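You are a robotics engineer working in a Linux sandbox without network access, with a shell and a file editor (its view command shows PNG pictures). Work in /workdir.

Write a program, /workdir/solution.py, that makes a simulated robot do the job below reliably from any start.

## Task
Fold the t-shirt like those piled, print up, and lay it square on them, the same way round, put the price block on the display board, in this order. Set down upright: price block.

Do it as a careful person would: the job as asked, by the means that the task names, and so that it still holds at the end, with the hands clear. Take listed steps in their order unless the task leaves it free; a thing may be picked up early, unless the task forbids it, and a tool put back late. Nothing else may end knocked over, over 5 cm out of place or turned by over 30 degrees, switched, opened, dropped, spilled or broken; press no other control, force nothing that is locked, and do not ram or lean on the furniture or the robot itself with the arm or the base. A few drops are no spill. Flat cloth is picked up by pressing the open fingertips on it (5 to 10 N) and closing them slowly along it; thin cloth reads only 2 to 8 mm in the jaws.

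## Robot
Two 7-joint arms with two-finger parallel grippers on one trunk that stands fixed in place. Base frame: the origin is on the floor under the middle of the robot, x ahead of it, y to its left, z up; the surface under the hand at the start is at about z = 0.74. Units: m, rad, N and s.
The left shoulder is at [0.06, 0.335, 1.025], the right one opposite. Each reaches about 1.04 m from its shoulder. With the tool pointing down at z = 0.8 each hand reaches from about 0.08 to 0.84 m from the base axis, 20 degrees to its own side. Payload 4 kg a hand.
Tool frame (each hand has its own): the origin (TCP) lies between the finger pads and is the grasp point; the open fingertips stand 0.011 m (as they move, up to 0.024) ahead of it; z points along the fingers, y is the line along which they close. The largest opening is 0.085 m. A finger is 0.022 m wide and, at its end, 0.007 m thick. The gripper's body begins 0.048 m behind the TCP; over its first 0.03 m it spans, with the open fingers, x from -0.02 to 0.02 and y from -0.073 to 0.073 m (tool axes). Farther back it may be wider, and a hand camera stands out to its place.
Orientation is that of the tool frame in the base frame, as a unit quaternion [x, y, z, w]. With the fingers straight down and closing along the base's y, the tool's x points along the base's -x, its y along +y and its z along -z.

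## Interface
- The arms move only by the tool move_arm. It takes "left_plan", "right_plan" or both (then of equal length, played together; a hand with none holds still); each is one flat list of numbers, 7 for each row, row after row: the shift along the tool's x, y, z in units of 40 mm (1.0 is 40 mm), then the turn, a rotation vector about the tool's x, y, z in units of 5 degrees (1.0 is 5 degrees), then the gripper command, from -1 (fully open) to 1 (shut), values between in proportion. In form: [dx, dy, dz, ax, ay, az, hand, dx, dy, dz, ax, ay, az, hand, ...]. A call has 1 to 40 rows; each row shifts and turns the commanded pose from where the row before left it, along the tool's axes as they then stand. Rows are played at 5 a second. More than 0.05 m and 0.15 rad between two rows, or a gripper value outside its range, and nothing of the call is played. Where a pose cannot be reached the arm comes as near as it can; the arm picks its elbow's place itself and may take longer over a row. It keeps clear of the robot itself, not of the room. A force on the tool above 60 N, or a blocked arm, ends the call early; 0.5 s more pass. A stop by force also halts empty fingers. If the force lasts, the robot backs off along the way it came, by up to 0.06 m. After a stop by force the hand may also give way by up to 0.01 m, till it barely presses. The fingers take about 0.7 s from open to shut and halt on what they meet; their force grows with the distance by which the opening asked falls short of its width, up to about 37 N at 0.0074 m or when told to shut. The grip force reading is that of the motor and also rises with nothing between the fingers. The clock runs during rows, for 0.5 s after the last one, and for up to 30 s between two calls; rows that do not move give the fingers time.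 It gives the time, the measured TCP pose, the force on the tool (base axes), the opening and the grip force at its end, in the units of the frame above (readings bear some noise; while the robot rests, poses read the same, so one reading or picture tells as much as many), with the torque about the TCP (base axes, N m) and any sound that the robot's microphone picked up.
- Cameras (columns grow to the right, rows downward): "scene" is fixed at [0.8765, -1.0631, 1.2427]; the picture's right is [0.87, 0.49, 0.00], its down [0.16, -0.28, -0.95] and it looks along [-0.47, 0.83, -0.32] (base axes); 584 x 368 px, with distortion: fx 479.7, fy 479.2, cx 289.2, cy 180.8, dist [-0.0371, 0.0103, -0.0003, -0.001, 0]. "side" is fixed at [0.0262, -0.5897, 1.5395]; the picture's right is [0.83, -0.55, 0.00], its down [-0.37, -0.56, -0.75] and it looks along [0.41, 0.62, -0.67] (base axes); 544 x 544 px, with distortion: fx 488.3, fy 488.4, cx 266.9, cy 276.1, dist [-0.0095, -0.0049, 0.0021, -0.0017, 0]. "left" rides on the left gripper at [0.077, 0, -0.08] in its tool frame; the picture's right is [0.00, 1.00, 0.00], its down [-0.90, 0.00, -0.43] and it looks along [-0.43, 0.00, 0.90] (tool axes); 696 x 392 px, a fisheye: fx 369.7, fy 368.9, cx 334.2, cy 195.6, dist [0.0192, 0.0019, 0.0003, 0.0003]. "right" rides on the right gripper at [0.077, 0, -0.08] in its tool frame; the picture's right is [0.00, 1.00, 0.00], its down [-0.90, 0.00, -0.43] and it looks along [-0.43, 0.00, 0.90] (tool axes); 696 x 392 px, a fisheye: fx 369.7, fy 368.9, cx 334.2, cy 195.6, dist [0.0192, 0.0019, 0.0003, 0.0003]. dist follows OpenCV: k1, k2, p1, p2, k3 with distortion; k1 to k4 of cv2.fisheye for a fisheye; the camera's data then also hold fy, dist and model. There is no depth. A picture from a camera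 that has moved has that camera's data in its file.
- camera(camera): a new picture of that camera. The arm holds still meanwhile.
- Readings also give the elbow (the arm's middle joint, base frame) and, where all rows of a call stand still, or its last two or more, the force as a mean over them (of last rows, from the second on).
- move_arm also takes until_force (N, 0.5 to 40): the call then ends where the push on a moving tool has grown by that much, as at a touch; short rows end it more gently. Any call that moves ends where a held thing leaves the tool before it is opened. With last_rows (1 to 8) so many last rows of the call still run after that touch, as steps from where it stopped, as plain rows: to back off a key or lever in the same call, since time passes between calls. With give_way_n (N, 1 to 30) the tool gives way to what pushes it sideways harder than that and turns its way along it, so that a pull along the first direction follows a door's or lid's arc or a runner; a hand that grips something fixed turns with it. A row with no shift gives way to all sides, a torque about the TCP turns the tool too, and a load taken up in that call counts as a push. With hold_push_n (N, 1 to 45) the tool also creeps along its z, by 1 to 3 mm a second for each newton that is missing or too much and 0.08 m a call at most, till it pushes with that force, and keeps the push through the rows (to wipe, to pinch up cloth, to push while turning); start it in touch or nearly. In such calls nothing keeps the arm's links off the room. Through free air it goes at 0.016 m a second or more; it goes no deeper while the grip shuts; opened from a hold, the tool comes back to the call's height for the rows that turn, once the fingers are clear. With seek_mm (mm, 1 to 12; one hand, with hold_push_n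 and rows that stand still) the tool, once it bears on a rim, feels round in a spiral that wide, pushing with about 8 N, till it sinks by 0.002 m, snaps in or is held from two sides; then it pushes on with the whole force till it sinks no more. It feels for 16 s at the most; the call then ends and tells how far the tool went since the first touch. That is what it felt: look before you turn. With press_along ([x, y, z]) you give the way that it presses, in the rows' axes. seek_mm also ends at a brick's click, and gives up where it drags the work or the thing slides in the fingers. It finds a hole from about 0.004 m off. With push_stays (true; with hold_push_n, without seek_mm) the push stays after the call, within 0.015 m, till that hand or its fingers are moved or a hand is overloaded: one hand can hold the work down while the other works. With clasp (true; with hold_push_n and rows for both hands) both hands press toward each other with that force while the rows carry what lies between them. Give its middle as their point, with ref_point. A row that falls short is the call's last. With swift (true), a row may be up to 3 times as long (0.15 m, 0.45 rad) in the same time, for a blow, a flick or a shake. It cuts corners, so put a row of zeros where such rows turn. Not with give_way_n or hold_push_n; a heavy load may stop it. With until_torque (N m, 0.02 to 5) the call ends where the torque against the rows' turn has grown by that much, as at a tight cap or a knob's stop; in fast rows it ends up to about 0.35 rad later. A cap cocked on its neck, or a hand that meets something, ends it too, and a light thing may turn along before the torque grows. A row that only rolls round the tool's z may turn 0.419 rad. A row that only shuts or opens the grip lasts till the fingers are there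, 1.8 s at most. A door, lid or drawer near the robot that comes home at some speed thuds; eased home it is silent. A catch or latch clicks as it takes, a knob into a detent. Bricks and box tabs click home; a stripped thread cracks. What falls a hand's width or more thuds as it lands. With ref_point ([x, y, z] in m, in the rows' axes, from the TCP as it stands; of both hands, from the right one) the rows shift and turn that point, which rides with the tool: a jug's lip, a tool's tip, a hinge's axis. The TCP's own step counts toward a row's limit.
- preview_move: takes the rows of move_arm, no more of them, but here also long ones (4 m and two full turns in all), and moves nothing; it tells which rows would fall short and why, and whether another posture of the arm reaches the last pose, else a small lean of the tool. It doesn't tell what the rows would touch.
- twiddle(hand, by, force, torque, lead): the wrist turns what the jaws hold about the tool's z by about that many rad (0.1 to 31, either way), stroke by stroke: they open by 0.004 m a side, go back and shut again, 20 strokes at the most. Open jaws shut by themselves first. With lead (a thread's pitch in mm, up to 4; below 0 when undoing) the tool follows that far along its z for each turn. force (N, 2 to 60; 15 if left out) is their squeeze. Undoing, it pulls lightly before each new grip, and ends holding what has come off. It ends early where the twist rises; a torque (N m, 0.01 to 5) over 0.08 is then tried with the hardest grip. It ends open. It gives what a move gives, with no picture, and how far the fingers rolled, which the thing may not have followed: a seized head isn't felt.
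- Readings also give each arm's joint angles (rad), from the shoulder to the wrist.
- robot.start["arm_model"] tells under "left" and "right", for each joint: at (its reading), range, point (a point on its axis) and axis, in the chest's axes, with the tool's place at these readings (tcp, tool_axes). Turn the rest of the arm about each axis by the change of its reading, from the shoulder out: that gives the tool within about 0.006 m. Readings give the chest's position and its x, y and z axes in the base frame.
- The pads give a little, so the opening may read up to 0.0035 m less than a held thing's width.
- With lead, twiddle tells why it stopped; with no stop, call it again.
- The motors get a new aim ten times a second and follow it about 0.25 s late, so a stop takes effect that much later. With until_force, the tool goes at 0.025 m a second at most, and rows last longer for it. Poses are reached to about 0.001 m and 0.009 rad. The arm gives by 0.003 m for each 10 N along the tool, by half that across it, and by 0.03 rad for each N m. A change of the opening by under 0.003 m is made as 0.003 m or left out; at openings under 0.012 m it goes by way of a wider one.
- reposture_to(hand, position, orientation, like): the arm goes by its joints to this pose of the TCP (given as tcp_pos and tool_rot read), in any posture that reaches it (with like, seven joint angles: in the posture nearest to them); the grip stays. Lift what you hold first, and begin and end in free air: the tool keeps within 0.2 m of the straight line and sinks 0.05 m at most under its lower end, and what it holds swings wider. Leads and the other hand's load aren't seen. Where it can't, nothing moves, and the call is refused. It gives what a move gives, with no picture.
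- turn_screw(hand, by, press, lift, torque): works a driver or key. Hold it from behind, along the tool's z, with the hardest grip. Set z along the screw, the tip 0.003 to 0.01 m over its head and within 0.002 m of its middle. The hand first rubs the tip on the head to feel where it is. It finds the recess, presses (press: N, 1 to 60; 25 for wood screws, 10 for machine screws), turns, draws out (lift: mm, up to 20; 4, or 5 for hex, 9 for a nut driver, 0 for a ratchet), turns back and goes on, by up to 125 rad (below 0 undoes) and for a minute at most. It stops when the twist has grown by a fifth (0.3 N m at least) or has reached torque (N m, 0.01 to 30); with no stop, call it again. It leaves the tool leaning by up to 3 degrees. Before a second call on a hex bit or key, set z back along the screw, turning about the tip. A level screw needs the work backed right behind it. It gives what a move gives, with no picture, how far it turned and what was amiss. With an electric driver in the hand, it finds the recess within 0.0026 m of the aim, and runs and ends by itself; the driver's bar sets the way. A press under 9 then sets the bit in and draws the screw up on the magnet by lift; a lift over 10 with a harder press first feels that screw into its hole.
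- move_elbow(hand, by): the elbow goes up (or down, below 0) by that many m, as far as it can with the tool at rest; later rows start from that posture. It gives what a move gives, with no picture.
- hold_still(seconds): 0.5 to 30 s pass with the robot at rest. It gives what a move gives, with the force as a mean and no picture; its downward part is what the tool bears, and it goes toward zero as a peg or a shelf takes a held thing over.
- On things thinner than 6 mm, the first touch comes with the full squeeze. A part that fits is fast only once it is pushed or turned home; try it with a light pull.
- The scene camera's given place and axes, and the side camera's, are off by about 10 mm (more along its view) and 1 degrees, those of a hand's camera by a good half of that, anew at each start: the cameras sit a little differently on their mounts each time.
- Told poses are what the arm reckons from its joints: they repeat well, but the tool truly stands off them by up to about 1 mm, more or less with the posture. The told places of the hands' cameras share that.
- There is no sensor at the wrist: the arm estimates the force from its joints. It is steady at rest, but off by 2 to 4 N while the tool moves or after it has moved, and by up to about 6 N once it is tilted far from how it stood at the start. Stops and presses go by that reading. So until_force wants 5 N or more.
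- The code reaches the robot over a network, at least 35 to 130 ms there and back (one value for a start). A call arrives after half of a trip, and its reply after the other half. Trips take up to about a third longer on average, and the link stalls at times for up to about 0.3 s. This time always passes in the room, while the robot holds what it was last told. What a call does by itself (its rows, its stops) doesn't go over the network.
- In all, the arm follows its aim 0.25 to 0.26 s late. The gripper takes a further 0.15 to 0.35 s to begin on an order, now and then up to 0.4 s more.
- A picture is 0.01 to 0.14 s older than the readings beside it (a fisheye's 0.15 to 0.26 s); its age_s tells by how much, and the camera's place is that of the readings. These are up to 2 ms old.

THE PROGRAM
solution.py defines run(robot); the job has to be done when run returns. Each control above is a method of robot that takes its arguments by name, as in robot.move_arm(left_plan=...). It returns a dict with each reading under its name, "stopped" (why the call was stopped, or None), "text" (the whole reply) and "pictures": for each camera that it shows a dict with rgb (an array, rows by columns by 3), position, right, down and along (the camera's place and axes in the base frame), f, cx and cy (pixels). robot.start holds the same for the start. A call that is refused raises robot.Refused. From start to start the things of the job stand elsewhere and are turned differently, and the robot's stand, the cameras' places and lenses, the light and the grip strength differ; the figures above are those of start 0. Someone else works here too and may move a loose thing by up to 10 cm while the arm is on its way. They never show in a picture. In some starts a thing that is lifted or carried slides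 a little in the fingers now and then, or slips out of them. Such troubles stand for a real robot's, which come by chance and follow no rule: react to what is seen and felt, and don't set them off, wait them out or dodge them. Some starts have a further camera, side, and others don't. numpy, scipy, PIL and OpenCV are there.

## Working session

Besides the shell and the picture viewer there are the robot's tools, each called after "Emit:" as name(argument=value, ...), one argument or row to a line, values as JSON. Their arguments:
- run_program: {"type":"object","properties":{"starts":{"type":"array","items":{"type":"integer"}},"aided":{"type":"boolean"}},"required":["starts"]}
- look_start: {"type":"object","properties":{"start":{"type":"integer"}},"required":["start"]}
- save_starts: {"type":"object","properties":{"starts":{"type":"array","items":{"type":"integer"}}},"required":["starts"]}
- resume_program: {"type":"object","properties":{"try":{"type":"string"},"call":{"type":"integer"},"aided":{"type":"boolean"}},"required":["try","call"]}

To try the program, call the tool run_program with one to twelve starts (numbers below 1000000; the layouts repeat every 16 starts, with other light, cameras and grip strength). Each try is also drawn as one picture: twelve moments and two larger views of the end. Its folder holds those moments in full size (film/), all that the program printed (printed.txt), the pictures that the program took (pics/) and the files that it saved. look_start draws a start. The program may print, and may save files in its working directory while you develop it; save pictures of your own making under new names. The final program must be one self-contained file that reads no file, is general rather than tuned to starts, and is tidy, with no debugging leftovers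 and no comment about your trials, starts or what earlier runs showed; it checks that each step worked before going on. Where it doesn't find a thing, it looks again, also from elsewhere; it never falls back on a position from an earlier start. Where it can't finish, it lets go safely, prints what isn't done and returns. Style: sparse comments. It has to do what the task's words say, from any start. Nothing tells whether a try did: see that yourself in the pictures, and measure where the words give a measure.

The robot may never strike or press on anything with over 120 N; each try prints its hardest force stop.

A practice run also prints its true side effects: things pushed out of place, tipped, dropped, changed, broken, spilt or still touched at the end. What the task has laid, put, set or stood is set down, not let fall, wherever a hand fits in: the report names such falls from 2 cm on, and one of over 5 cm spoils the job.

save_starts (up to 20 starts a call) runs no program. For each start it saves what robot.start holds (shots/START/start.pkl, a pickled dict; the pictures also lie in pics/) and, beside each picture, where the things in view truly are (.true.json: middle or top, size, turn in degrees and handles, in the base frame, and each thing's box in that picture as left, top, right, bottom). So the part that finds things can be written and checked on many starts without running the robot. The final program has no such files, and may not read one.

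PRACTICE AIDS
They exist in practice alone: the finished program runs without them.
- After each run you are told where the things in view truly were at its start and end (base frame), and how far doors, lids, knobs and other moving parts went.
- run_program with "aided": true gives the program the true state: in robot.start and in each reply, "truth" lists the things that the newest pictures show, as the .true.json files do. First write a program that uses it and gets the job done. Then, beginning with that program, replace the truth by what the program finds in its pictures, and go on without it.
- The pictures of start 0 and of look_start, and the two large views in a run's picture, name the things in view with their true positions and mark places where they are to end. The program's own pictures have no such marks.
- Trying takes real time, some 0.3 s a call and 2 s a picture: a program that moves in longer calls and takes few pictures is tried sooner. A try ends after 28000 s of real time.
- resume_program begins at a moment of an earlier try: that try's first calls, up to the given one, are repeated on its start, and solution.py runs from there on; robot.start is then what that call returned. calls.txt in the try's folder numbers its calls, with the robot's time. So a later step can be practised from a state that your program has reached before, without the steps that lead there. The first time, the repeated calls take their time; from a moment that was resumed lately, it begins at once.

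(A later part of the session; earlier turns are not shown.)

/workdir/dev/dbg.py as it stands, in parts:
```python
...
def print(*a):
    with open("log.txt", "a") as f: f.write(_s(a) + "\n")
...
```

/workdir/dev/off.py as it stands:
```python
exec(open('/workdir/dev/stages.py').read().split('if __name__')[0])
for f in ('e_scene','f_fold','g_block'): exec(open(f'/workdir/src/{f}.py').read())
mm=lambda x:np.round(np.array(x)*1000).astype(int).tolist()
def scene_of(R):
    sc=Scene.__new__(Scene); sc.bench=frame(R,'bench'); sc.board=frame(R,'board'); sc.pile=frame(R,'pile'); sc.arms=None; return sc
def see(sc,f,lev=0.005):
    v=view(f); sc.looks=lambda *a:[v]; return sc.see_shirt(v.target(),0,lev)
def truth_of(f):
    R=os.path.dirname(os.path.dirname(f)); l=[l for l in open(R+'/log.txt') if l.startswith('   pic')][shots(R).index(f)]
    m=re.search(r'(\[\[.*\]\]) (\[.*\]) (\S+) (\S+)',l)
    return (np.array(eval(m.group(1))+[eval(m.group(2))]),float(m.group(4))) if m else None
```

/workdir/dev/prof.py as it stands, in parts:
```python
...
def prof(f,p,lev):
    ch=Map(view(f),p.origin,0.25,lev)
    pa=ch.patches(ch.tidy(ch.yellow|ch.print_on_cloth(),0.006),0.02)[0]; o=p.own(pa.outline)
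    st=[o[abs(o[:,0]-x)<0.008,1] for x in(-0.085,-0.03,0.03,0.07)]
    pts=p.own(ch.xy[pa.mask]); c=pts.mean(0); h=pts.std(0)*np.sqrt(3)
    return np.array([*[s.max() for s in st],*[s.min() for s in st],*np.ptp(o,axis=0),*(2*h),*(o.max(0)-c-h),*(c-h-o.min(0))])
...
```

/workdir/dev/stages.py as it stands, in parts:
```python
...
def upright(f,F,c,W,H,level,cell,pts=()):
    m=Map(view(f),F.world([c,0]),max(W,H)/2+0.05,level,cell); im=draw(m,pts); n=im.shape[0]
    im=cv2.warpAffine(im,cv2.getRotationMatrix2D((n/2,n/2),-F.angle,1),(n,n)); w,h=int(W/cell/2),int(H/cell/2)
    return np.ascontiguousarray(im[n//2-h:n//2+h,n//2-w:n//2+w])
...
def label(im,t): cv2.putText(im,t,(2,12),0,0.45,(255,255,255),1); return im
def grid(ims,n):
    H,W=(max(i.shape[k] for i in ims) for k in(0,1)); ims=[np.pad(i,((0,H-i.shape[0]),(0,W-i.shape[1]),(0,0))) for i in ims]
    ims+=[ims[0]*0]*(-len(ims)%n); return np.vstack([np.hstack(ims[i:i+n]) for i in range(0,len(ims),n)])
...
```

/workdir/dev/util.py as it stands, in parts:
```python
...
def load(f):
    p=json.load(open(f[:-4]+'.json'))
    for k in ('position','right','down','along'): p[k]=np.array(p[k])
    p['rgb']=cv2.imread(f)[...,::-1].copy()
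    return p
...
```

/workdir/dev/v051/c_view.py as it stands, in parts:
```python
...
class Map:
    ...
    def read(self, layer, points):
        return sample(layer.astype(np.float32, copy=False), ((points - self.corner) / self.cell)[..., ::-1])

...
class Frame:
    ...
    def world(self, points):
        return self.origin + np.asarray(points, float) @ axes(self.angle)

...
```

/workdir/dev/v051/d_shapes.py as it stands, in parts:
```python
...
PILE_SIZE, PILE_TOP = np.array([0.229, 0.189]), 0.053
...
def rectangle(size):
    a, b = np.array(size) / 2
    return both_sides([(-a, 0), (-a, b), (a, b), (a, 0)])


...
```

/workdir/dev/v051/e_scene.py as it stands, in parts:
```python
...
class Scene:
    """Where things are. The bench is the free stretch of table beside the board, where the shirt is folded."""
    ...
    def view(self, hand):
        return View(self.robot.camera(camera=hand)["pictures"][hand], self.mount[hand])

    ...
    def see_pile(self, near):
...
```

View /tmp/m3.jpg

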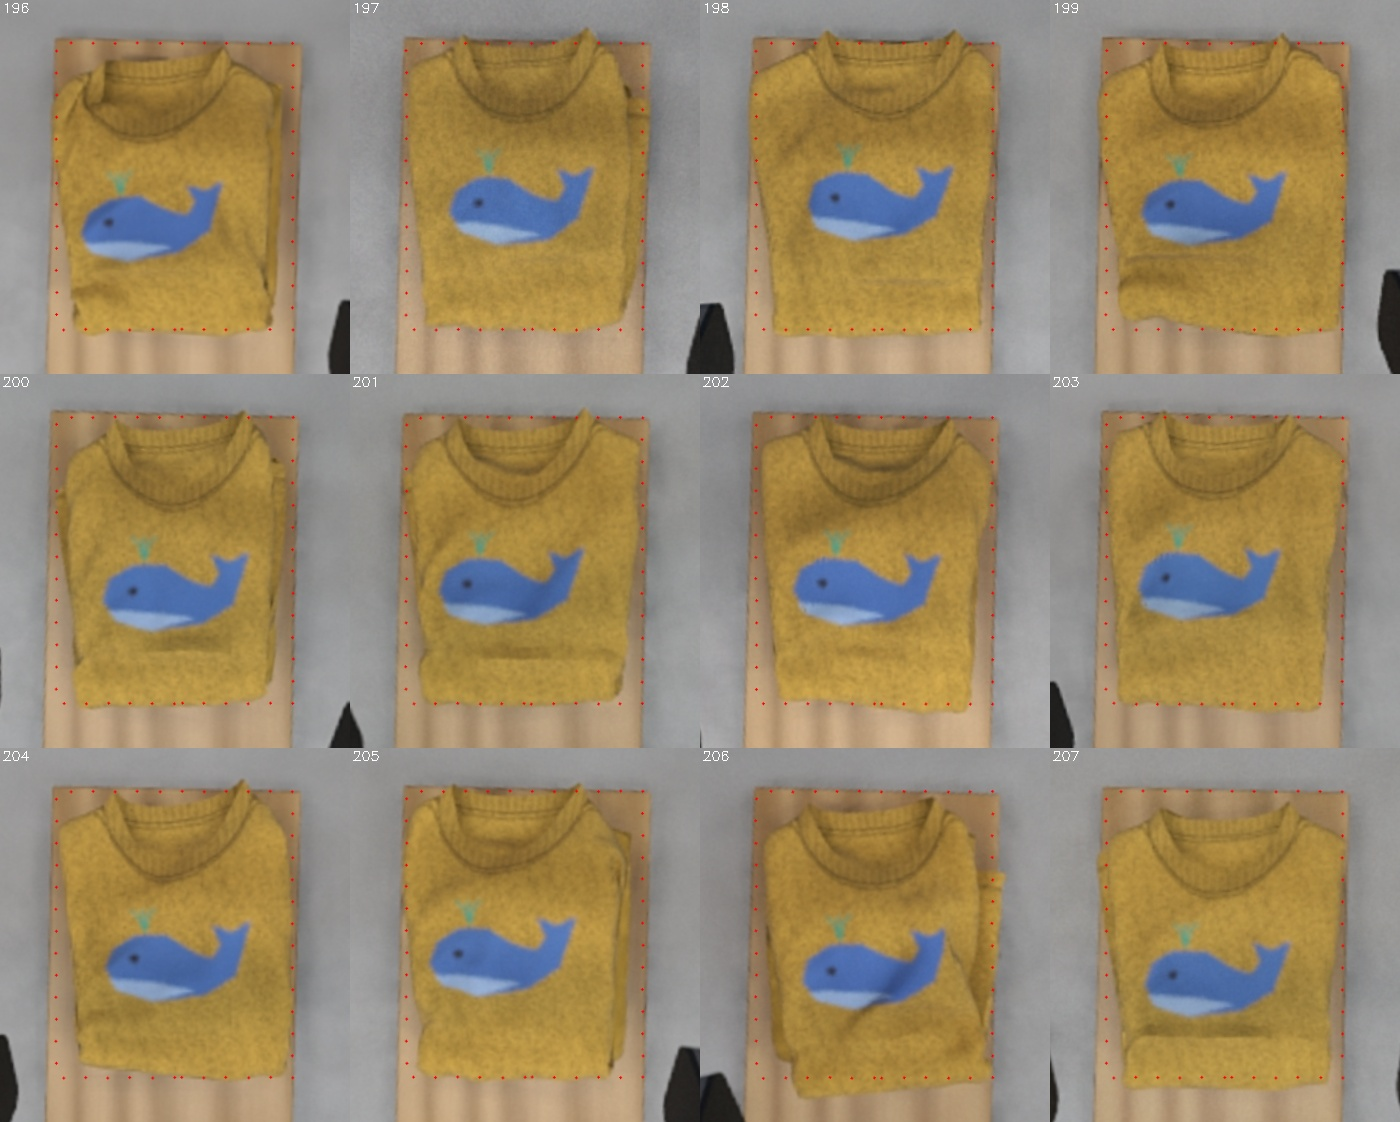

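```bash
cd /workdir; for s in 199 204 207 206; do echo == $s; python3 - <<E
import glob,json
for f in sorted(glob.glob('runs/052_start$s/pics/*.json'))[-9:]:
    print(f.split('/')[-1],[round(x,3) for x in json.load(open(f))['position']])
E
done; cat src/f_fold.py
```

```text
== 199
100_right.json [0.377, 0.155, 0.968]
105_left.json [0.387, 0.226, 0.964]
106_right.json [0.372, 0.149, 0.969]
113_left.json [0.478, 0.189, 1.193]
117_left.json [0.368, 0.256, 1.124]
120_left.json [0.437, 0.256, 1.263]
123_left.json [0.451, 0.461, 0.872]
133_left.json [0.368, 0.256, 1.124]
136_left.json [0.439, 0.256, 1.263]
== 204
088_right.json [0.575, 0.257, 0.967]
093_left.json [0.581, 0.319, 0.966]
094_right.json [0.57, 0.252, 0.967]
100_left.json [0.676, 0.287, 1.195]
102_left.json [0.564, 0.354, 1.125]
104_left.json [0.634, 0.355, 1.265]
106_left.json [0.654, 0.54, 0.895]
115_left.json [0.568, 0.352, 1.123]
118_left.json [0.638, 0.352, 1.263]
== 207
078_right.json [0.52, -0.128, 1.145]
087_left.json [0.43, 0.33, 0.966]
088_right.json [0.428, 0.266, 0.965]
096_left.json [0.528, 0.295, 1.195]
099_left.json [0.417, 0.363, 1.124]
101_left.json [0.506, 0.528, 0.876]
103_left.json [0.509, 0.6, 0.876]
105_left.json [0.512, 0.609, 0.877]
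116_left.json [0.419, 0.364, 1.124]
== 206
077_left.json [0.521, 0.177, 1.141]
088_left.json [0.439, 0.711, 0.966]
089_right.json [0.408, 0.548, 0.939]
097_left.json [0.539, 0.665, 1.193]
101_left.json [0.54, 0.665, 1.194]
106_left.json [0.54, 0.665, 1.194]
108_left.json [0.445, 0.755, 1.124]
111_left.json [0.475, 0.918, 0.895]
120_left.json [0.444, 0.755, 1.124]
# ---------------------------------------------------------------- folding

def facing(frame, hand, place, z, forward=0, inward=25, spin=90):
    """The pose of one of two hands that hold an edge between them."""
    lean = forward * frame.ahead - SIDE[hand] * inward * frame.left
    return pose(frame.world(place), z, lean, frame.angle - SIDE[hand] * spin)


def swing(s, to, top, end, lean):
    """The poses that carry a pinched edge over in an arc."""
    return [alter(s, by=((1 - np.cos(np.pi * t)) / 4 + t / 2) * (to - s[:2]), z=top * np.sin(np.pi * t) + end * t,
                  lean=s[3:5] + (lean - s[3:5]) * t, opening=0) for t in np.arange(1, 7) / 6]


def pinned(s, inside):
    """The poses that shut the fingers while the one nearer to the place inside stays put."""
    line = unit(s[5] + 90)
    line *= np.sign(line @ (inside - s[:2]))
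    openings = [*np.linspace(s[6], 0.014, 7), 0, 0, 0]
    return [alter(s, by=line * (s[6] - max(was, 0.008)) / 2, opening=now) for was, now in zip(openings, openings[1:])]


def shows_print(shirt):
    return (shirt.mask & shirt.map.print).sum() * shirt.map.cell ** 2 > 0.001


def side_reach(shirt, body, side, start, end):
    """How far the cloth reaches to one side between two distances from the neck."""
    along, across = body.own(shirt.outline).T
    return (side * across[(along > start) & (along < end)]).max(initial=0)


def inner_side(bench):
    """The side of the bench, left (1) or right, that both arms reach."""
    return 1 if bench.origin[1] < 0 else -1


def hem_frame(shirt, bench):
    """The hem's frame, pointing away from the robot, how well it fits, and whether it is the near (-1) or far end."""
    found = []
    for turn in (0, 90 * inner_side(bench), 180):
        hem, share = shirt.match(HEM, Frame(shirt.middle, bench.angle + turn), range(-44, 45, 4), 0.3)
        gaps = np.mean(shirt.beyond(hem.world(HEM * 0.87 - [0.02, 0])) > 0)
        extra = np.mean(shirt.beyond(hem.world(HEM * [0.7, 1.15] + [0.02, 0])) < 0)
        found.append((hem, share - gaps / 2 - 2 * extra))
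    hem, share = max(found, key=lambda f: f[1])
    end = 1 if hem.ahead @ unit(bench.angle + 20 * inner_side(bench)) > 0 else -1
    return Frame(hem.origin, azim(end * hem.ahead)), share, end


def two_ends(shirt, bench):
    """Two places to hang a crumpled shirt from, and how far apart to hold them."""
    outline = shirt.outline
    if np.ptp(outline, axis=0).max() < 0.3:
        return max(combinations(shirt.corners(), 2), key=lambda c: norm(c[0] - c[1])), 2 * HALF_SPAN
    near = farthest(outline, -bench.ahead)
    apart = np.linalg.norm(outline - near, axis=1)
    return (near, outline[apart.argmax()]), min(apart.max(), 2 * HALF_SPAN)


def flat_frame(shirt, bench):
    """The spread shirt's frame, from the back of the neck to the middle of the hem, and how well its cut fits."""
    rough, share = shirt.match(BODY, Frame(shirt.middle - 0.19 * bench.ahead, bench.angle))
    if share < 0.6:
        return rough, share
    outline = rough.own(shirt.outline)
    tips = [farthest(outline[abs(outline[:, 1] - side * 0.065) < 0.04], [-1, side * 0.15]) for side in (1, -1)]
    hem = [farthest(outline, [1, side]) for side in (1, -1)]
    neck = np.mean(tips, 0) + [0.008, 0]
    return Frame(rough.world(neck), rough.angle + azim(np.mean(hem, 0) - neck)), share


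def strip_frame(shirt, body, start, end):
    """The frame of the chest: from the back of the neck down the middle between the folded sides."""
    stations = np.arange(start, end, 0.02)
    middles = [sum(side * side_reach(shirt, body, side, s - 0.01, s + 0.01) for side in (1, -1)) / 2 for s in stations]
    slope, offset = np.polyfit(stations, middles, 1)
    return at_neck(shirt, Frame(body.world([0, offset]), body.angle + np.degrees(slope)))


def at_neck(shirt, frame):
    """The frame, slid along itself to the back of the neck."""
    outline = frame.own(shirt.outline)
    top = np.mean([outline[outline[:, 1] * side > 0.02, 0].min(initial=LENGTH) for side in (1, -1)])
    return Frame(frame.world([top + 0.008, 0]), frame.angle)


class Folding:
    def __init__(self, scene):
        self.scene, self.arms = scene, scene.arms

    def see(self, along=0.18, height=0.56, level=0.008):
        return self.scene.see_shirt(self.scene.bench.world([along, 0]), height, level)

    def approach(self, spots):
        self.arms.hurry({h: [alter(spots[h], up=0.1) if h in spots else self.scene.parked(h)] for h in HANDS})

    def pinch(self, spots, inside, pinning=False):
        """Pinches up the cloth at the poses; after a miss, a little farther toward the place inside."""
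        a = self.arms
        a.raise_elbows()
        for _ in range(3):
            a.go({h: [alter(s, up=0.04), alter(s, up=0.012), s, s] + (pinned(s, inside) if pinning else [alter(s, opening=0)] * 2)
                  for h, s in spots.items()})
            missed = {h: s for h, s in spots.items() if not a.holds(h, 0.00145)}
            if not missed:
                return
            a.go({h: [alter(a.at[h], up=0.02), alter(s, up=0.04)] for h, s in missed.items()})
            spots = {h: alter(s, by=0.006 * unit(azim(inside - s[:2]))) for h, s in missed.items()}
        raise Trouble("the fingers caught no cloth")

    def carry(self, *stops, step=0.045):
        self.arms.together(*stops, step=step)
        if not all(self.arms.holds(h) for h in stops[0]):
            raise Trouble("the cloth slipped from the fingers")

    def let_go(self, wipes, opening=0.025, rise=0.003):
        """Opens the fingers and wipes the pinched edge flat on the way out."""
        ways = {}
        for h, wipe in wipes.items():
            s = alter(self.arms.at[h], opening=opening)
            ways[h] = [s, s, s, alter(s, by=wipe, up=rise), alter(s, by=wipe * (1 + 0.02 / (norm(wipe) + 1e-6)), up=0.07)]
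        self.arms.go(ways)

    def trail(self, hand):
        """Lets the shirt hang from one hand and trails it over the bench, toward that hand's side."""
        a, bench = self.arms, self.scene.bench
        way = ((0.06, -0.12, 0.56), (0.06, -0.12, 0.44), (0.25, 0.1, 0.1), (0.33, 0.17, 0.015))
        self.carry(*({hand: pose(bench.world([along, SIDE[hand] * across]), z, spin=a.at[hand][5])} for along, across, z in way))
        self.let_go({hand: 0.015 * bench.ahead}, 0.035)

    def put_down(self):
        """Lays whatever cloth the hands hold on the bench, and lets go."""
        a, bench = self.arms, self.scene.bench
        lifting = [h for h in HANDS if a.holds(h) and a.at[h][2] > 0.03]
        opened = {h: alter(a.at[h], opening=max(a.at[h][6], min(a.width(h) + 0.03, OPEN))) for h in HANDS if h not in lifting}
        if opened:
            a.go({h: [s, s, s, alter(s, z=max(s[2], 0.2)), self.scene.parked(h)] for h, s in opened.items()})
        if len(lifting) == 1:
            self.trail(*lifting)
        elif lifting:
            half = norm(a.at["left"][:2] - a.at["right"][:2]) / 2
            a.together(*({h: facing(bench, h, [along, side * half], z) for h, side in SIDE.items()}
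                         for along, z in ((0.1, 0.4), (0.02, 0.4), (0.25, 0.1), (0.36, 0.012))))
            self.let_go({h: 0.015 * bench.ahead for h in HANDS}, 0.035)

    @contextmanager
    def trying(self):
        """For a step whose outcome is looked at next."""
        try:
            yield
        except Trouble:
            self.put_down()

    def is_edge(self, hand, place):
        """Whether the hand's camera still shows the cloth's edge at the place."""
        chart = Map(self.scene.view(hand), place, 0.025, 0.004)
        return 0.1 < chart.cloth.mean() < 0.9

    def lay_by_ends(self, heap, ends, apart):
        """Hangs the shirt from two places on its outline, held that far apart, and lays it out away from the robot."""
        a, bench = self.arms, self.scene.bench
        rightward = unit(bench.angle - 90 + 10 * inner_side(bench))
        corners = dict(zip(HANDS, map(heap.tip, sorted(ends, key=rightward.dot))))
        spots = {h: level_pose(h, c.world([0.012, -0.006]), 0, c.angle + 90, 0.03) for h, c in corners.items()}
        a.hurry({"right": [alter(spots["right"], z=0.16, by=[0.02, -0.1], opening=OPEN)]})
        a.raise_elbows(0.015)
        a.hurry({"left": [alter(spots["left"], z=0.16, by=[0, 0.15]), alter(spots["left"], z=0.07, by=[0, 0.03])]})
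        self.pinch({"left": spots["left"]}, heap.middle)
        bunched = norm(ends[0] - ends[1]) < apart - 0.1
        if bunched and not self.is_edge("right", spots["right"][:2]):
            raise Trouble("the t-shirt has been moved")
        self.pinch({"right": spots["right"]}, heap.middle)
        half = apart / 2 - 0.015

        def stop(along, z, slack=0, forward=0):
            return {h: facing(bench, h, [along, side * (half - slack)], z, forward, 15, 92 - 8 * side) for h, side in SIDE.items()}

        up = {"left": alter(a.at["left"], z=0.11, by=[0, 0.08 * bunched]), "right": alter(a.at["right"], z=0.13)}
        self.carry(up, stop(0.12, 0.38, 0.02), stop(0.0, 0.41, forward=10), *[stop(-0.03, 0.41, forward=10)] * 2)
        a.raise_elbows()
        self.carry(stop(-0.02, 0.36, forward=10), stop(0.06, 0.28), stop(0.25, 0.1), stop(0.36, 0.012), step=0.035)
        self.let_go({h: 0.015 * bench.ahead for h in HANDS}, 0.03)

    def lay_by_hem(self, shirt, hem, end):
        """Hangs the shirt from its hem and lays it out, neck first."""
        a, bench = self.arms, self.scene.bench
        outline = hem.own(shirt.outline)
        outline = outline[(abs(outline[:, 0]) < 0.06) & (abs(outline[:, 1]) < HALF_BODY + 0.03)]
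        spots = {h: level_pose(h, hem.world(farthest(outline, [end, side]) - [end * 0.007, side * 0.012]), 0, hem.angle,
                               0.034, -side * 15 * hem.left, hem.angle - 75 * side) for h, side in SIDE.items()}
        self.approach(spots)
        self.pinch(spots, shirt.middle, pinning=True)
        half = norm(a.at["left"][:2] - a.at["right"][:2]) / 2 + 0.007

        def stop(along, z, forward=0):
            return {h: facing(bench, h, [along, side * half], z, forward, 15) for h, side in SIDE.items()}

        up = {h: alter(a.at[h], z=0.06, by=-end * 0.015 * hem.ahead + side * 0.007 * hem.left) for h, side in SIDE.items()}
        self.carry(up, stop(0.2 + 0.08 * end, 0.27), stop(0.14, 0.47, 10), stop(-0.06, 0.47, 10))
        a.raise_elbows()
        self.carry(stop(-0.05, 0.42, 10), stop(0.08, 0.28), stop(0.28, 0.09), stop(0.38, 0.03), stop(0.425, 0.006))
        self.let_go({h: 0.03 * bench.ahead for h in HANDS})

    def spread(self, shirt):
        """Lays the shirt out flat, print down, its neck toward the robot."""
        bench = self.scene.bench
        rumpled = 0
        for _ in range(10):
            body, flat = flat_frame(shirt, bench)
            face_up = shows_print(shirt)
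            if flat > 0.7 and not face_up:
                sleeves = min(side_reach(shirt, body, side, 0, 0.22) for side in (1, -1))
                if flat > 0.85 - 0.025 * rumpled and sleeves > 0.195 - 0.01 * rumpled:
                    return shirt, body
                rumpled += 1
            hem, share, end = hem_frame(shirt, bench)
            with self.trying():
                if share < 0.55:
                    self.lay_by_ends(shirt, *two_ends(shirt, bench))
                elif flat > 0.7 and face_up and end > 0:
                    # Laid by its side, it is next taken with the hands swapped.
                    ends = [farthest(shirt.outline, unit(body.angle + turn * inner_side(bench))) for turn in (105, 35)]
                    self.lay_by_ends(shirt, ends, norm(ends[0] - ends[1]))
                else:
                    self.lay_by_hem(shirt, hem, end)
            shirt = self.see(level=0.005)
        raise Trouble("the t-shirt would not lie flat")

    def turn_in(self, hand, shirt, body, spot, to, closing, end, arc):
        """Carries a spot of the hand's side of the shirt over to another; both are (from the neck, outward)."""
        side, out = SIDE[hand], SIDE[hand] * body.left
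        s = level_pose(hand, body.world(np.multiply(spot, [1, side])), 0, body.angle + side * closing, 0.032, spin_near=0)
        self.approach({hand: s})
        self.pinch({hand: s}, shirt.middle)
        top = arc * max(spot[1] - to[1], 0.11) / 2
        self.carry(*({hand: w} for w in swing(s, body.world(np.multiply(to, [1, side])), top, end, 35 * out)))
        self.let_go({hand: -0.02 * out})

    def fold_side(self, hand, shirt, body):
        side, half = SIDE[hand], PILE_SIZE[1] / 2
        span = side_reach(shirt, body, side, 0, 0.22)
        for attempt in range(6):
            outline = body.own(shirt.outline) * [1, side]
            skirt, sleeve = side_reach(shirt, body, side, 0.27, 0.5), side_reach(shirt, body, side, 0, 0.27)
            edge = side_reach(shirt, body, side, 0.37, 0.39)
            allowed = half + 0.022 + 0.005 * max(attempt - 3, 0)
            if max(skirt, sleeve) < allowed:
                return shirt, body
            with self.trying():
                if edge > HALF_BODY - 0.02 or attempt == 0:
                    self.turn_in(hand, shirt, body, [0.38, edge - 0.01], [0.386, 0.03], 90, 0.008, 0.9)
                elif sleeve >= allowed:
                    cuff = farthest(outline[outline[:, 0] < 0.27], unit(100))
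                    reach = max(span, (span + HALF_SPAN) / 2) if attempt == 1 else cuff[1]
                    self.turn_in(hand, shirt, body, cuff - [-0.002, 0.013], [0.083, 2 * half + 0.012 - reach], 75, 0.016, 0.7)
                else:
                    bulge = farthest(outline[outline[:, 0] > 0.27], unit(90))
                    self.turn_in(hand, shirt, body, bulge - [0, 0.01], [bulge[0], 2 * half - bulge[1]], 90, 0.01, 0.9)
            shirt = self.see()
            if hand == "right":
                body, _ = shirt.match(BODY[BODY[:, 1] > -0.07], body, range(-8, 9, 4))
        raise Trouble("a side of the t-shirt would not stay folded")

    def fold_in_half(self, shirt, body):
        a = self.arms
        outline = body.own(shirt.outline)
        spots = {h: level_pose(h, body.world(farthest(outline, [1, side]) - [0.008, side * 0.016]), 0, body.angle, 0.036,
                               -side * 25 * body.left, -80 * side) for h, side in SIDE.items()}
        self.approach(spots)
        self.pinch(spots, shirt.middle, pinning=True)
        half = norm(a.at["left"][:2] - a.at["right"][:2]) / 2 + 0.003
        self.carry({h: alter(a.at[h], z=0.05, by=-0.02 * body.ahead) for h in HANDS},
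                   *({h: facing(body, h, [along, side * half], z) for h, side in SIDE.items()}
                     for along, z in ((0.335, 0.12), (0.22, 0.15))))
        a.raise_elbows()
        # A thick pinch, or a hand that leant far, has gathered cloth from farther up and leaves more of it beyond.
        beyond = {h: (0.405 - body.own(s[:2])[0]) / 2 + 7 * a.width(h) + 0.001 * (s[3:5] @ body.ahead) for h, s in spots.items()}
        self.carry(*({h: facing(body, h, [along + np.clip(beyond[h], 0.02, 0.07), side * half - 0.004], z, forward)
                      for h, side in SIDE.items()} for along, z, forward in ((0.06, 0.12, 5), (0.013, 0.065, 10), (-0.012, 0.018, 15))))
        self.let_go({h: np.zeros(2) for h in HANDS}, 0.035)

    def see_collar(self, *views):
        """Where the neck of the topmost shirt lies on the pile."""
        pile = self.scene.pile
        aside = [abs(pile.own(view.origin[:2])[1]) for view in views]
        charts = [Map(view, pile.world([0.07, 0]), 0.14, PILE_TOP + 0.017)
                  for view, off in zip(views, aside) if off <= max(min(aside), 0.06)]
        seams = sum(chart.seams() for chart in charts)
        collar, _ = charts[0].search(seams, COLLAR, pile.angle + np.arange(168, 193, 4), pile.world([0.11, 0]), 0.045)
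        return pile.own(collar.origin)

    def take_by_fold(self, shirt, body):
        """Lifts the packet by the two ends of its fold. Tells where each hand holds it."""
        a, pile = self.arms, self.scene.pile
        outline = body.own(shirt.outline)
        fold = outline[outline[:, 0] > outline[:, 0].max() - 0.05]
        spots, inward = {}, {}
        for h, side in SIDE.items():
            across = side * ((side * fold[:, 1]).max() - 0.036)
            edge = outline[abs(outline[:, 1] - across) < 0.01, 0].max()
            needed = -side * fit(h, facing(pile, h, [-0.09, across], PILE_TOP))[3:5] @ pile.left
            inward[h] = np.clip(needed - 10, 28, 57)
            spots[h] = level_pose(h, body.world([edge - 0.016, across]), 0, body.angle, 0.046,
                                  -side * inward[h] * body.left, -80 * side)
        self.approach(spots)
        self.pinch(spots, body.origin)
        grip = {h: body.own(a.at[h][:2]) for h in HANDS}
        skew = (grip["left"][0] - grip["right"][0]) / 2
        self.carry({h: alter(a.at[h], z=0.07, by=-0.02 * body.ahead) for h in HANDS},
                   *({h: facing(body, h, [along, grip[h][1]], z + side * skew, 0, inward[h]) for h, side in SIDE.items()}
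                     for along, z in ((0.12, 0.17), (0.06, 0.24), (0.06, 0.3))))
        # The collar swings toward a hand that leans farther than the other.
        return {h: grip[h] - [0.0002 * (inward[h] - inward[OTHER[h]]), 0] for h in HANDS}

    def lay_on_pile(self, shirt, body):
        """Draws the hanging packet, collar last, over the pile's far edge, which turns it print up."""
        a, pile = self.arms, self.scene.pile
        grip = self.take_by_fold(shirt, body)
        hang, middle = (grip["left"] + grip["right"]) / 2
        skew, half = (grip["left"] - grip["right"]) / 2
        length = body.own(shirt.outline)[:, 0].max()
        goal = Frame(pile.world([length / 2 - hang - 0.003, middle / 2]), pile.angle)

        def stop(along, z, forward=20):
            steep = min(z / hang, 1)
            return {h: facing(goal, h, [along - side * skew * np.sqrt(1 - steep ** 2), side * half],
                              PILE_TOP + z + side * skew * steep, forward, 28) for h, side in SIDE.items()}

        shifted = 0
        for attempt in range(3):
            a.raise_elbows()
            self.carry(stop(hang + 0.07, hang + 0.07), *[stop(hang + 0.07, hang + 0.04)] * 3)
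            self.carry(stop(hang + 0.07, hang - 0.02), stop(hang + 0.035, hang - 0.045), stop(hang - 0.03, 0.11),
                       stop(0.085, 0.08), stop(0.012, 0.04, 10), step=0.03)
            off = self.see_collar(*map(self.scene.view, HANDS))[1]
            shift = np.clip(shifted - off, -0.025, 0.025) - shifted
            if abs(shift) < 0.012 + 0.004 * attempt or attempt == 2:
                break
            self.carry(stop(0.07, 0.115), stop(hang - 0.04, hang - 0.01), stop(hang + 0.01, hang + 0.06))
            shifted += shift
            skew += 0.8 * shift * half / hang
            goal.origin += shift / 4 * pile.left
        self.carry(stop(0, 0.012, 35), step=0.03)
        self.leave_fold()

    def leave_fold(self):
        """Opens the fingers and draws them back over the fold without dragging it."""
        a, pile = self.arms, self.scene.pile
        ways = {}
        for h in HANDS:
            s = alter(a.at[h], opening=0.04)
            front_tip = s[2] + 0.047 * max(tool_axes(s[3:5], s[5])[:2, 2] @ pile.ahead, 0)
            ways[h] = [s, s, s] + [alter(s, by=-back * pile.ahead, up=max(PILE_TOP + z - front_tip, 0))
                                   for back, z in ((0.008, 0.038), (0.05, 0.046), (0.06, 0.12))]
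        a.go(ways, 0.02)
        a.go({h: [alter(a.at[h], z=0.22, by=[0.05, 0.04 * side], lean=(0, -20 * side))] for h, side in SIDE.items()})

    def see_top(self):
        pile = self.scene.pile
        for view in self.scene.looks("left", pile.origin, 0.45):
            chart = Map(view, pile.origin, 0.25, PILE_TOP + 0.012)
            for top in chart.patches(chart.tidy(chart.yellow | chart.print_on_cloth(), 0.006), 0.02):
                return top
        raise Trouble("the pile is not to be seen")

    def pat_in(self, along, across):
        """Nudges cloth that juts out at the pile's side back in line, with the flanks of the fingers."""
        pile, flush = self.scene.pile, PILE_SIZE[1] / 2 - 0.002

        def beside(out, z):
            return pose(pile.world([along - 0.018, np.sign(across) * (out + 0.011)]), PILE_TOP + z, (0, 0), pile.angle - 90, 0.025)

        clear = abs(across) + 0.014
        self.arms.hurry({"left": [beside(clear, 0.09)]})
        self.arms.go({"left": [beside(clear, -0.009), *[beside(flush, -0.009)] * 3, beside(clear, -0.009), beside(clear, 0.06)]}, 0.01)

    def inspect(self):
        """Evens up the pile. Whether the shirt then lies print up, its edges on the pile's and its collar in the middle."""
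        pile = self.scene.pile
        top = self.see_top()
        for _ in range(2):
            edges = [farthest(pile.own(top.outline), [0, side]) for side in (1, -1)]
            jutting = [p for p in edges if 0.006 < abs(p[1]) - PILE_SIZE[1] / 2 < 0.035]
            if not jutting:
                break
            for place in jutting:
                self.pat_in(*place)
            top = self.see_top()
        outline = pile.own(top.outline)
        beyond = np.array([-outline.min(0), outline.max(0)]) - PILE_SIZE / 2
        errors = [*beyond.ravel(), *beyond.sum(0), self.see_collar(top.map.view)[1]]
        return shows_print(top) and max(map(abs, errors)) < 0.025

    def unfold(self, place, z, inside):
        """Lifts the shirt by one pinch, so that it falls open, and lays it on the bench. False if the pinch fails."""
        spot = level_pose("left", place, z, azim(inside - place), 0.034)
        with self.trying():
            self.approach({"left": spot})
            self.pinch({"left": spot}, inside)
            self.carry(*({"left": pose(inside, height, spin=spot[5])} for height in (0.25, 0.54)))
            self.trail("left")
            return True
        return False

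    def fold_and_lay(self, shirt):
        shirt, body = self.spread(shirt)
        for hand in ("right", "left"):
            shirt, body = self.fold_side(hand, shirt, body)
        body = strip_frame(shirt, body, 0.06, 0.23)
        self.fold_in_half(shirt, body)
        self.scene.see_pile(self.scene.pile.origin)
        shirt = self.see(0.13, 0.4, 0.012)
        body = strip_frame(shirt, at_neck(shirt, body), 0.04, 0.19)
        if abs(np.ptp(body.own(shirt.outline), axis=0) - PILE_SIZE).max() > 0.05:
            raise Trouble("the t-shirt would not fold in half")
        self.lay_on_pile(shirt, body)

    def run(self):
        scene = self.scene
        shirt = scene.see_shirt(scene.survey(), 0.34, 0.004)
        for tries_left in (2, 1, 0):
            try:
                self.fold_and_lay(shirt)
            except Trouble:
                if not tries_left:
                    raise
                self.put_down()
                shirt = self.see()
                tip = farthest(shirt.outline, unit(scene.bench.angle + 165))
                self.unfold(tip + 0.008 * scene.bench.ahead, 0, shirt.middle)
            else:
                if self.inspect():
                    return
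                if not (tries_left and self.unfold(scene.pile.world([0.08, -0.05]), PILE_TOP, scene.pile.origin)):
                    print("Not done: the t-shirt does not lie square on the pile.")
                    return
            shirt = self.see()
```

View /workdir/runs/052_start206/film.png

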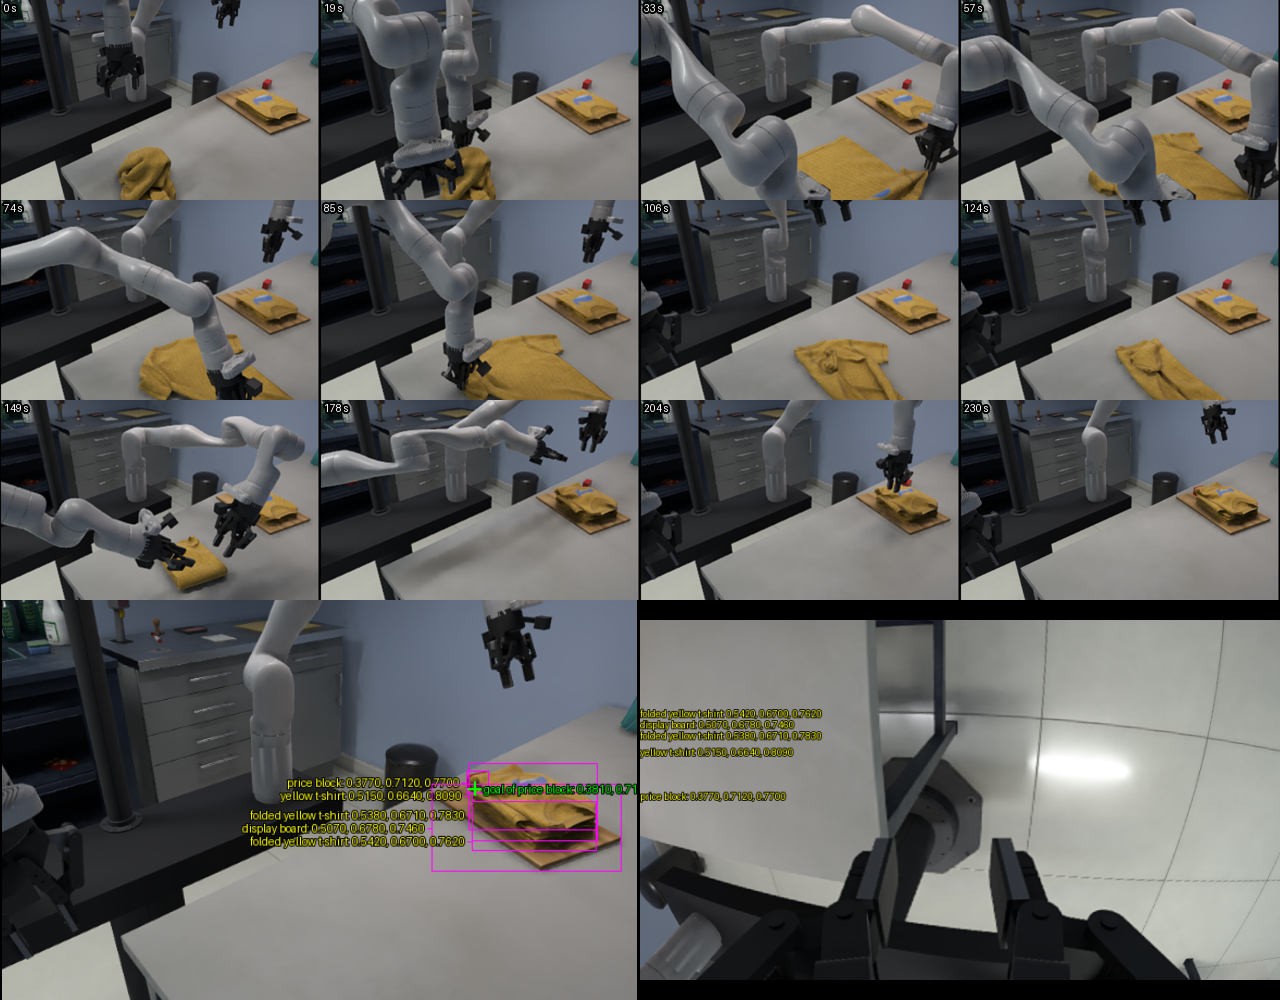

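```bash
cd /workdir; cat dev/prof.py | head -60; cat > /tmp/t206.py <<'E'
exec(open('/workdir/dev/prof.py').read().split('def one')[0])
ims=[]
for R in sys.argv[1:]:
    L=[f for f in sorted(glob.glob(R+'/pics/*_left.png')) if not f.endswith('000_left.png')]
    z=lambda f:json.load(open(f[:-4]+'.json'))['position'][2]
    fin=[f for f in L if abs(z(f)-1.193)<0.012]
    f0=[g for g in L if g<fin[0] and abs(z(g)-1.163)<0.012][-1]
    sc=Scene.__new__(Scene); v=view(f0); sc.looks=lambda *a:[v]; sc.see_pile(v.origin[:2]+[0.05,0]); p=sc.pile
    fs=[f0]+fin
    fs=(fs+[fs[-1]]*4)[:4]
    for f in fs:
        ims.append(label(upright(f,p,0,0.28,0.3,0.07 if f!=f0 else 0.052,0.0008,[p.world(rectangle(PILE_SIZE))[::3]]),R[-3:]+' '+f[-12:-9]))
cv2.imwrite('/tmp/m4.jpg',grid(ims,4))
E
python3 /tmp/t206.py runs/052_start206 runs/051_start190 runs/049_start174; ls -d runs/*start{14,30,46,62,78,94,110,126,142,158,174,190,206} 2>/dev/null
```

```text
exec(open('/workdir/dev/off.py').read())
from multiprocessing import Pool
def prof(f,p,lev):
    ch=Map(view(f),p.origin,0.25,lev)
    pa=ch.patches(ch.tidy(ch.yellow|ch.print_on_cloth(),0.006),0.02)[0]; o=p.own(pa.outline)
    st=[o[abs(o[:,0]-x)<0.008,1] for x in(-0.085,-0.03,0.03,0.07)]
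    pts=p.own(ch.xy[pa.mask]); c=pts.mean(0); h=pts.std(0)*np.sqrt(3)
    return np.array([*[s.max() for s in st],*[s.min() for s in st],*np.ptp(o,axis=0),*(2*h),*(o.max(0)-c-h),*(c-h-o.min(0))])
def one(R):
  try:
    E=events(R); p=frame(R,'pile'); f0=[e for e in E if e[0]=='board'][0][1]['left']
    return R.split('start')[1],prof(f0,p,PILE_TOP-0.008),prof(final_pic(R),p,PILE_TOP+0.012)
  except Exception as x: return None
r=[x for x in Pool(3).map(one,sum((runs(a) for a in sys.argv[1:]),[])) if x]
def sh(v): v=mm(v); return f"L{v[:4]} R{v[4:8]} box{v[8:10]} mom{v[10:12]} out far,left{v[12:14]} near,right{v[14:]}"
for k,a,b in r: print(k,sh(b))
print('pile',sh(np.mean([x[1] for x in r],0))); print('mine',sh(np.mean([x[2] for x in r],0))); print('sd',sh(np.std([x[2] for x in r],0)))
runs/003_start14
runs/004_start14
runs/005_start14
runs/006_start14
runs/007_start14
runs/008_start14
runs/009_start14
runs/010_start14
runs/011_start14
runs/012_start14
runs/013_start14
runs/016_start30
runs/017_start46
runs/019_start46
runs/020_start46
runs/021_start46
runs/022_start46
runs/024_start62
runs/025_start30
runs/025_start46
runs/026_start78
runs/028_start46
runs/029_start94
runs/031_start46
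runs/032_start110
runs/033_start126
runs/033_start142
runs/035_start110
runs/038_start110
runs/041_start14
runs/041_start30
runs/047_start14
runs/048_start14
runs/048_start30
runs/049_start174
runs/051_start190
runs/052_start206
```

View /tmp/m4.jpg

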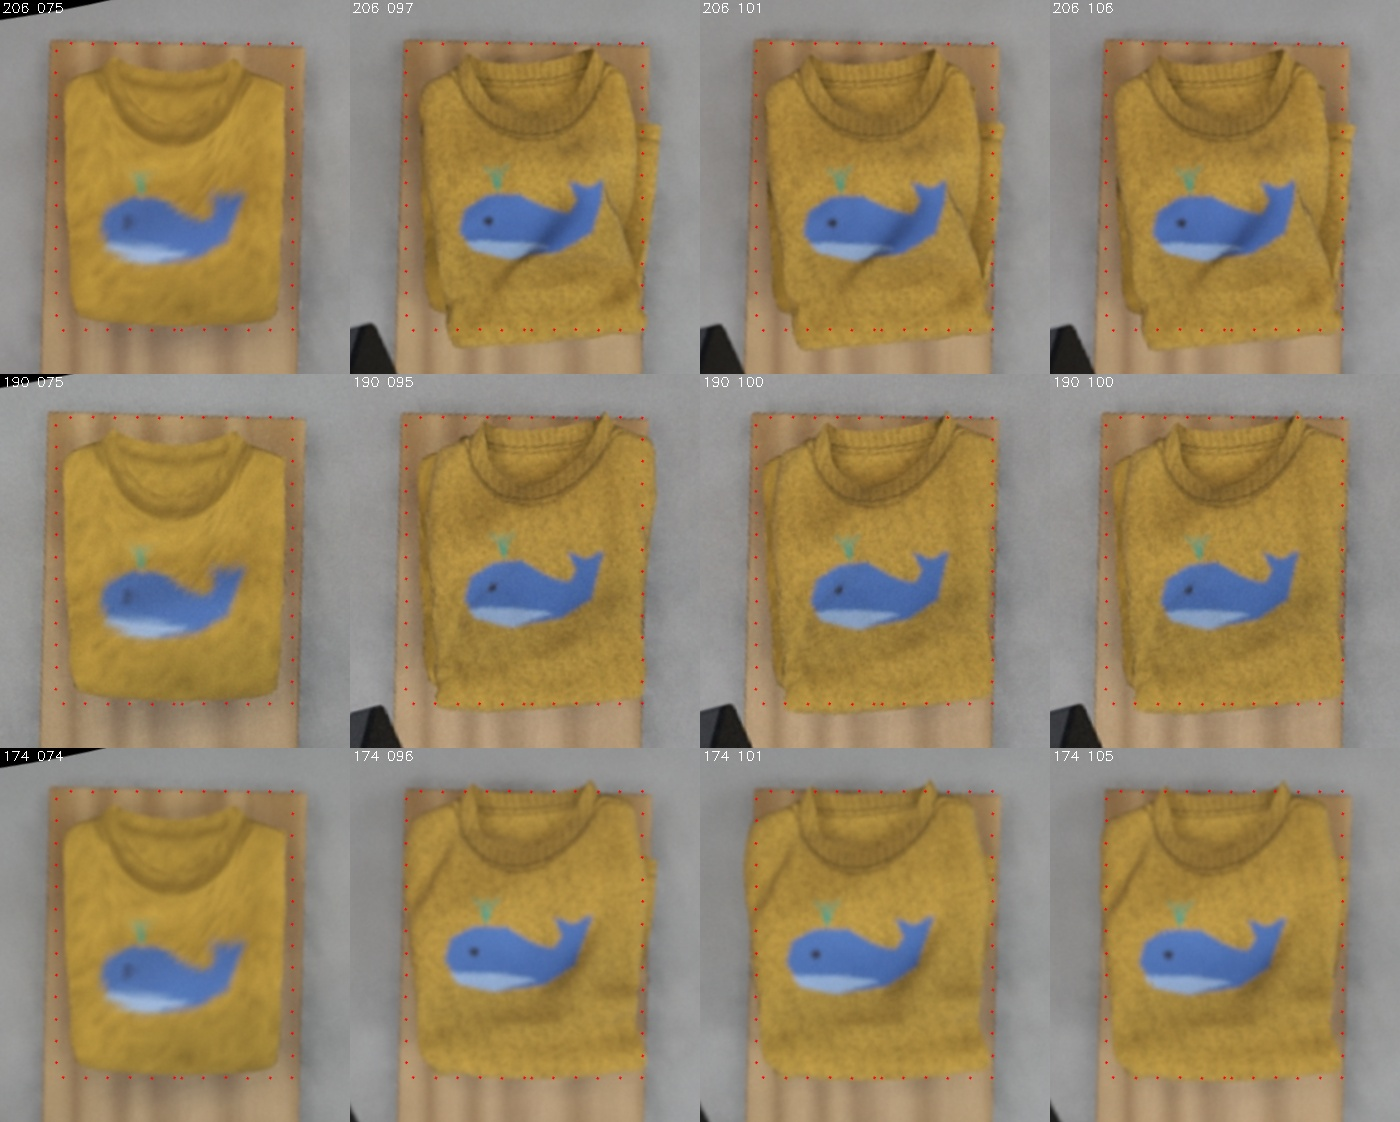

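```bash
cd /workdir; cat src/a_head.py; cat dev/off.py; f=$(ls shots/0/pics/*side.true.json shots/0/pics/*scene.true.json 2>/dev/null| head -1); python3 -c "
import json,sys
d=json.load(open('$f'))
print(json.dumps(d)[:3000])"; ls dev
```

```text
"""Fold the t-shirt onto its pile, then stand the price block on the display board."""
from contextlib import contextmanager, suppress
from itertools import combinations

import cv2
import numpy as np
from scipy.ndimage import map_coordinates
from scipy.optimize import least_squares, minimize
from scipy.spatial.transform import Rotation as Rot

HANDS = ("left", "right")
SIDE = {"left": 1, "right": -1}
OTHER = {"left": "right", "right": "left"}
SHOULDER = {h: np.array([0.06, 0.335 * SIDE[h], 1.025]) for h in HANDS}
UPPER_ARM, FOREARM = 0.4208, 0.3143
TABLE = 0.74
OPEN = 0.085


def unit(deg):
    return np.array([np.cos(np.radians(deg)), np.sin(np.radians(deg))])


def azim(v):
    return float(np.degrees(np.arctan2(v[1], v[0])))


def wrap(deg, half=180):
    return (deg + half) % (2 * half) - half


def norm(v):
    return float(np.linalg.norm(v))


def axes(deg):
    """Rows: the direction deg and the direction to its left."""
    return np.array([unit(deg), unit(deg + 90)])


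exec(open('/workdir/dev/stages.py').read().split('if __name__')[0])
for f in ('e_scene','f_fold','g_block'): exec(open(f'/workdir/src/{f}.py').read())
mm=lambda x:np.round(np.array(x)*1000).astype(int).tolist()
def scene_of(R):
    sc=Scene.__new__(Scene); sc.bench=frame(R,'bench'); sc.board=frame(R,'board'); sc.pile=frame(R,'pile'); sc.arms=None; return sc
def see(sc,f,lev=0.005):
    v=view(f); sc.looks=lambda *a:[v]; return sc.see_shirt(v.target(),0,lev)
def truth_of(f):
    R=os.path.dirname(os.path.dirname(f)); l=[l for l in open(R+'/log.txt') if l.startswith('   pic')][shots(R).index(f)]
    m=re.search(r'(\[\[.*\]\]) (\[.*\]) (\S+) (\S+)',l)
    return (np.array(eval(m.group(1))+[eval(m.group(2))]),float(m.group(4))) if m else None
{"time_s": 0.0, "things": [{"name": "yellow t-shirt", "centre": [0.53, -0.367, 0.772], "corners": [[0.418, -0.35, 0.744], [0.612, -0.464, 0.748], [0.638, -0.378, 0.742], [0.432, -0.295, 0.743]], "top_z": 0.851, "own_corners": [[0.456, -0.396, 0.741], [0.523, -0.366, 0.741], [0.608, -0.445, 0.741], [0.454, -0.311, 0.741]], "lies_open": 0.2, "neck": [0.617, -0.363, 0.745], "box": [270, 247, 374, 346]}, {"name": "price block", "centre": [0.403, 0.467, 0.758], "size": [0.056, 0.03, 0.036], "yaw": -84.0, "tilt": 0, "foot_top_z": [0.74, 0.776], "box": [393, 164, 406, 177]}, {"name": "display board", "top": [0.376, 0.209, 0.752], "size": [0.23, 0.08], "yaw": -74.0}, {"name": "folded yellow t-shirt", "centre": [0.534, 0.253, 0.783], "size": [0.189, 0.229, 0.021], "yaw": -73.0, "tilt": 0, "foot_top_z": [0.773, 0.793], "box": [381, 177, 461, 206]}, {"name": "folded yellow t-shirt", "centre": [0.536, 0.256, 0.762], "size": [0.189, 0.229, 0.021], "yaw": -74.0, "tilt": 0, "foot_top_z": [0.752, 0.773], "box": [381, 191, 461, 213]}, {"name": "display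 board", "centre": [0.501, 0.245, 0.746], "size": [0.23, 0.34, 0.012], "yaw": -74.0, "tilt": 0, "foot_top_z": [0.74, 0.752], "box": [345, 182, 472, 223]}]}
all.sh
bend.py
bl.py
blk.sh
build.sh
colb.py
colc.py
core0.py
core1.py
dbg.py
e1.py
e2.py
e3.py
e4.py
e5.py
e_job_011.py
e_job_012.py
e_job_013.py
ed.py
ev.sh
fake.py
fin.py
fin2.py
ids.py
idtab.py
j1.py
j2.py
j3.py
lat.py
lib.py
mont.py
off.py
p1.py
patv.py
pk.py
prof.py
reg.py
res.py
seq.py
show.sh
stages.py
tab.py
tops.py
truth.txt
util.py
v016
v017
v020
v021
v023
v024
v025
v026
v029
v031
v032
v036
v040
v042
v047
v051
v1.py
var.py
var_back.py
var_block.py
var_redo.py
var_slip.py
var_tip.py
vee.py
vis0.py
```

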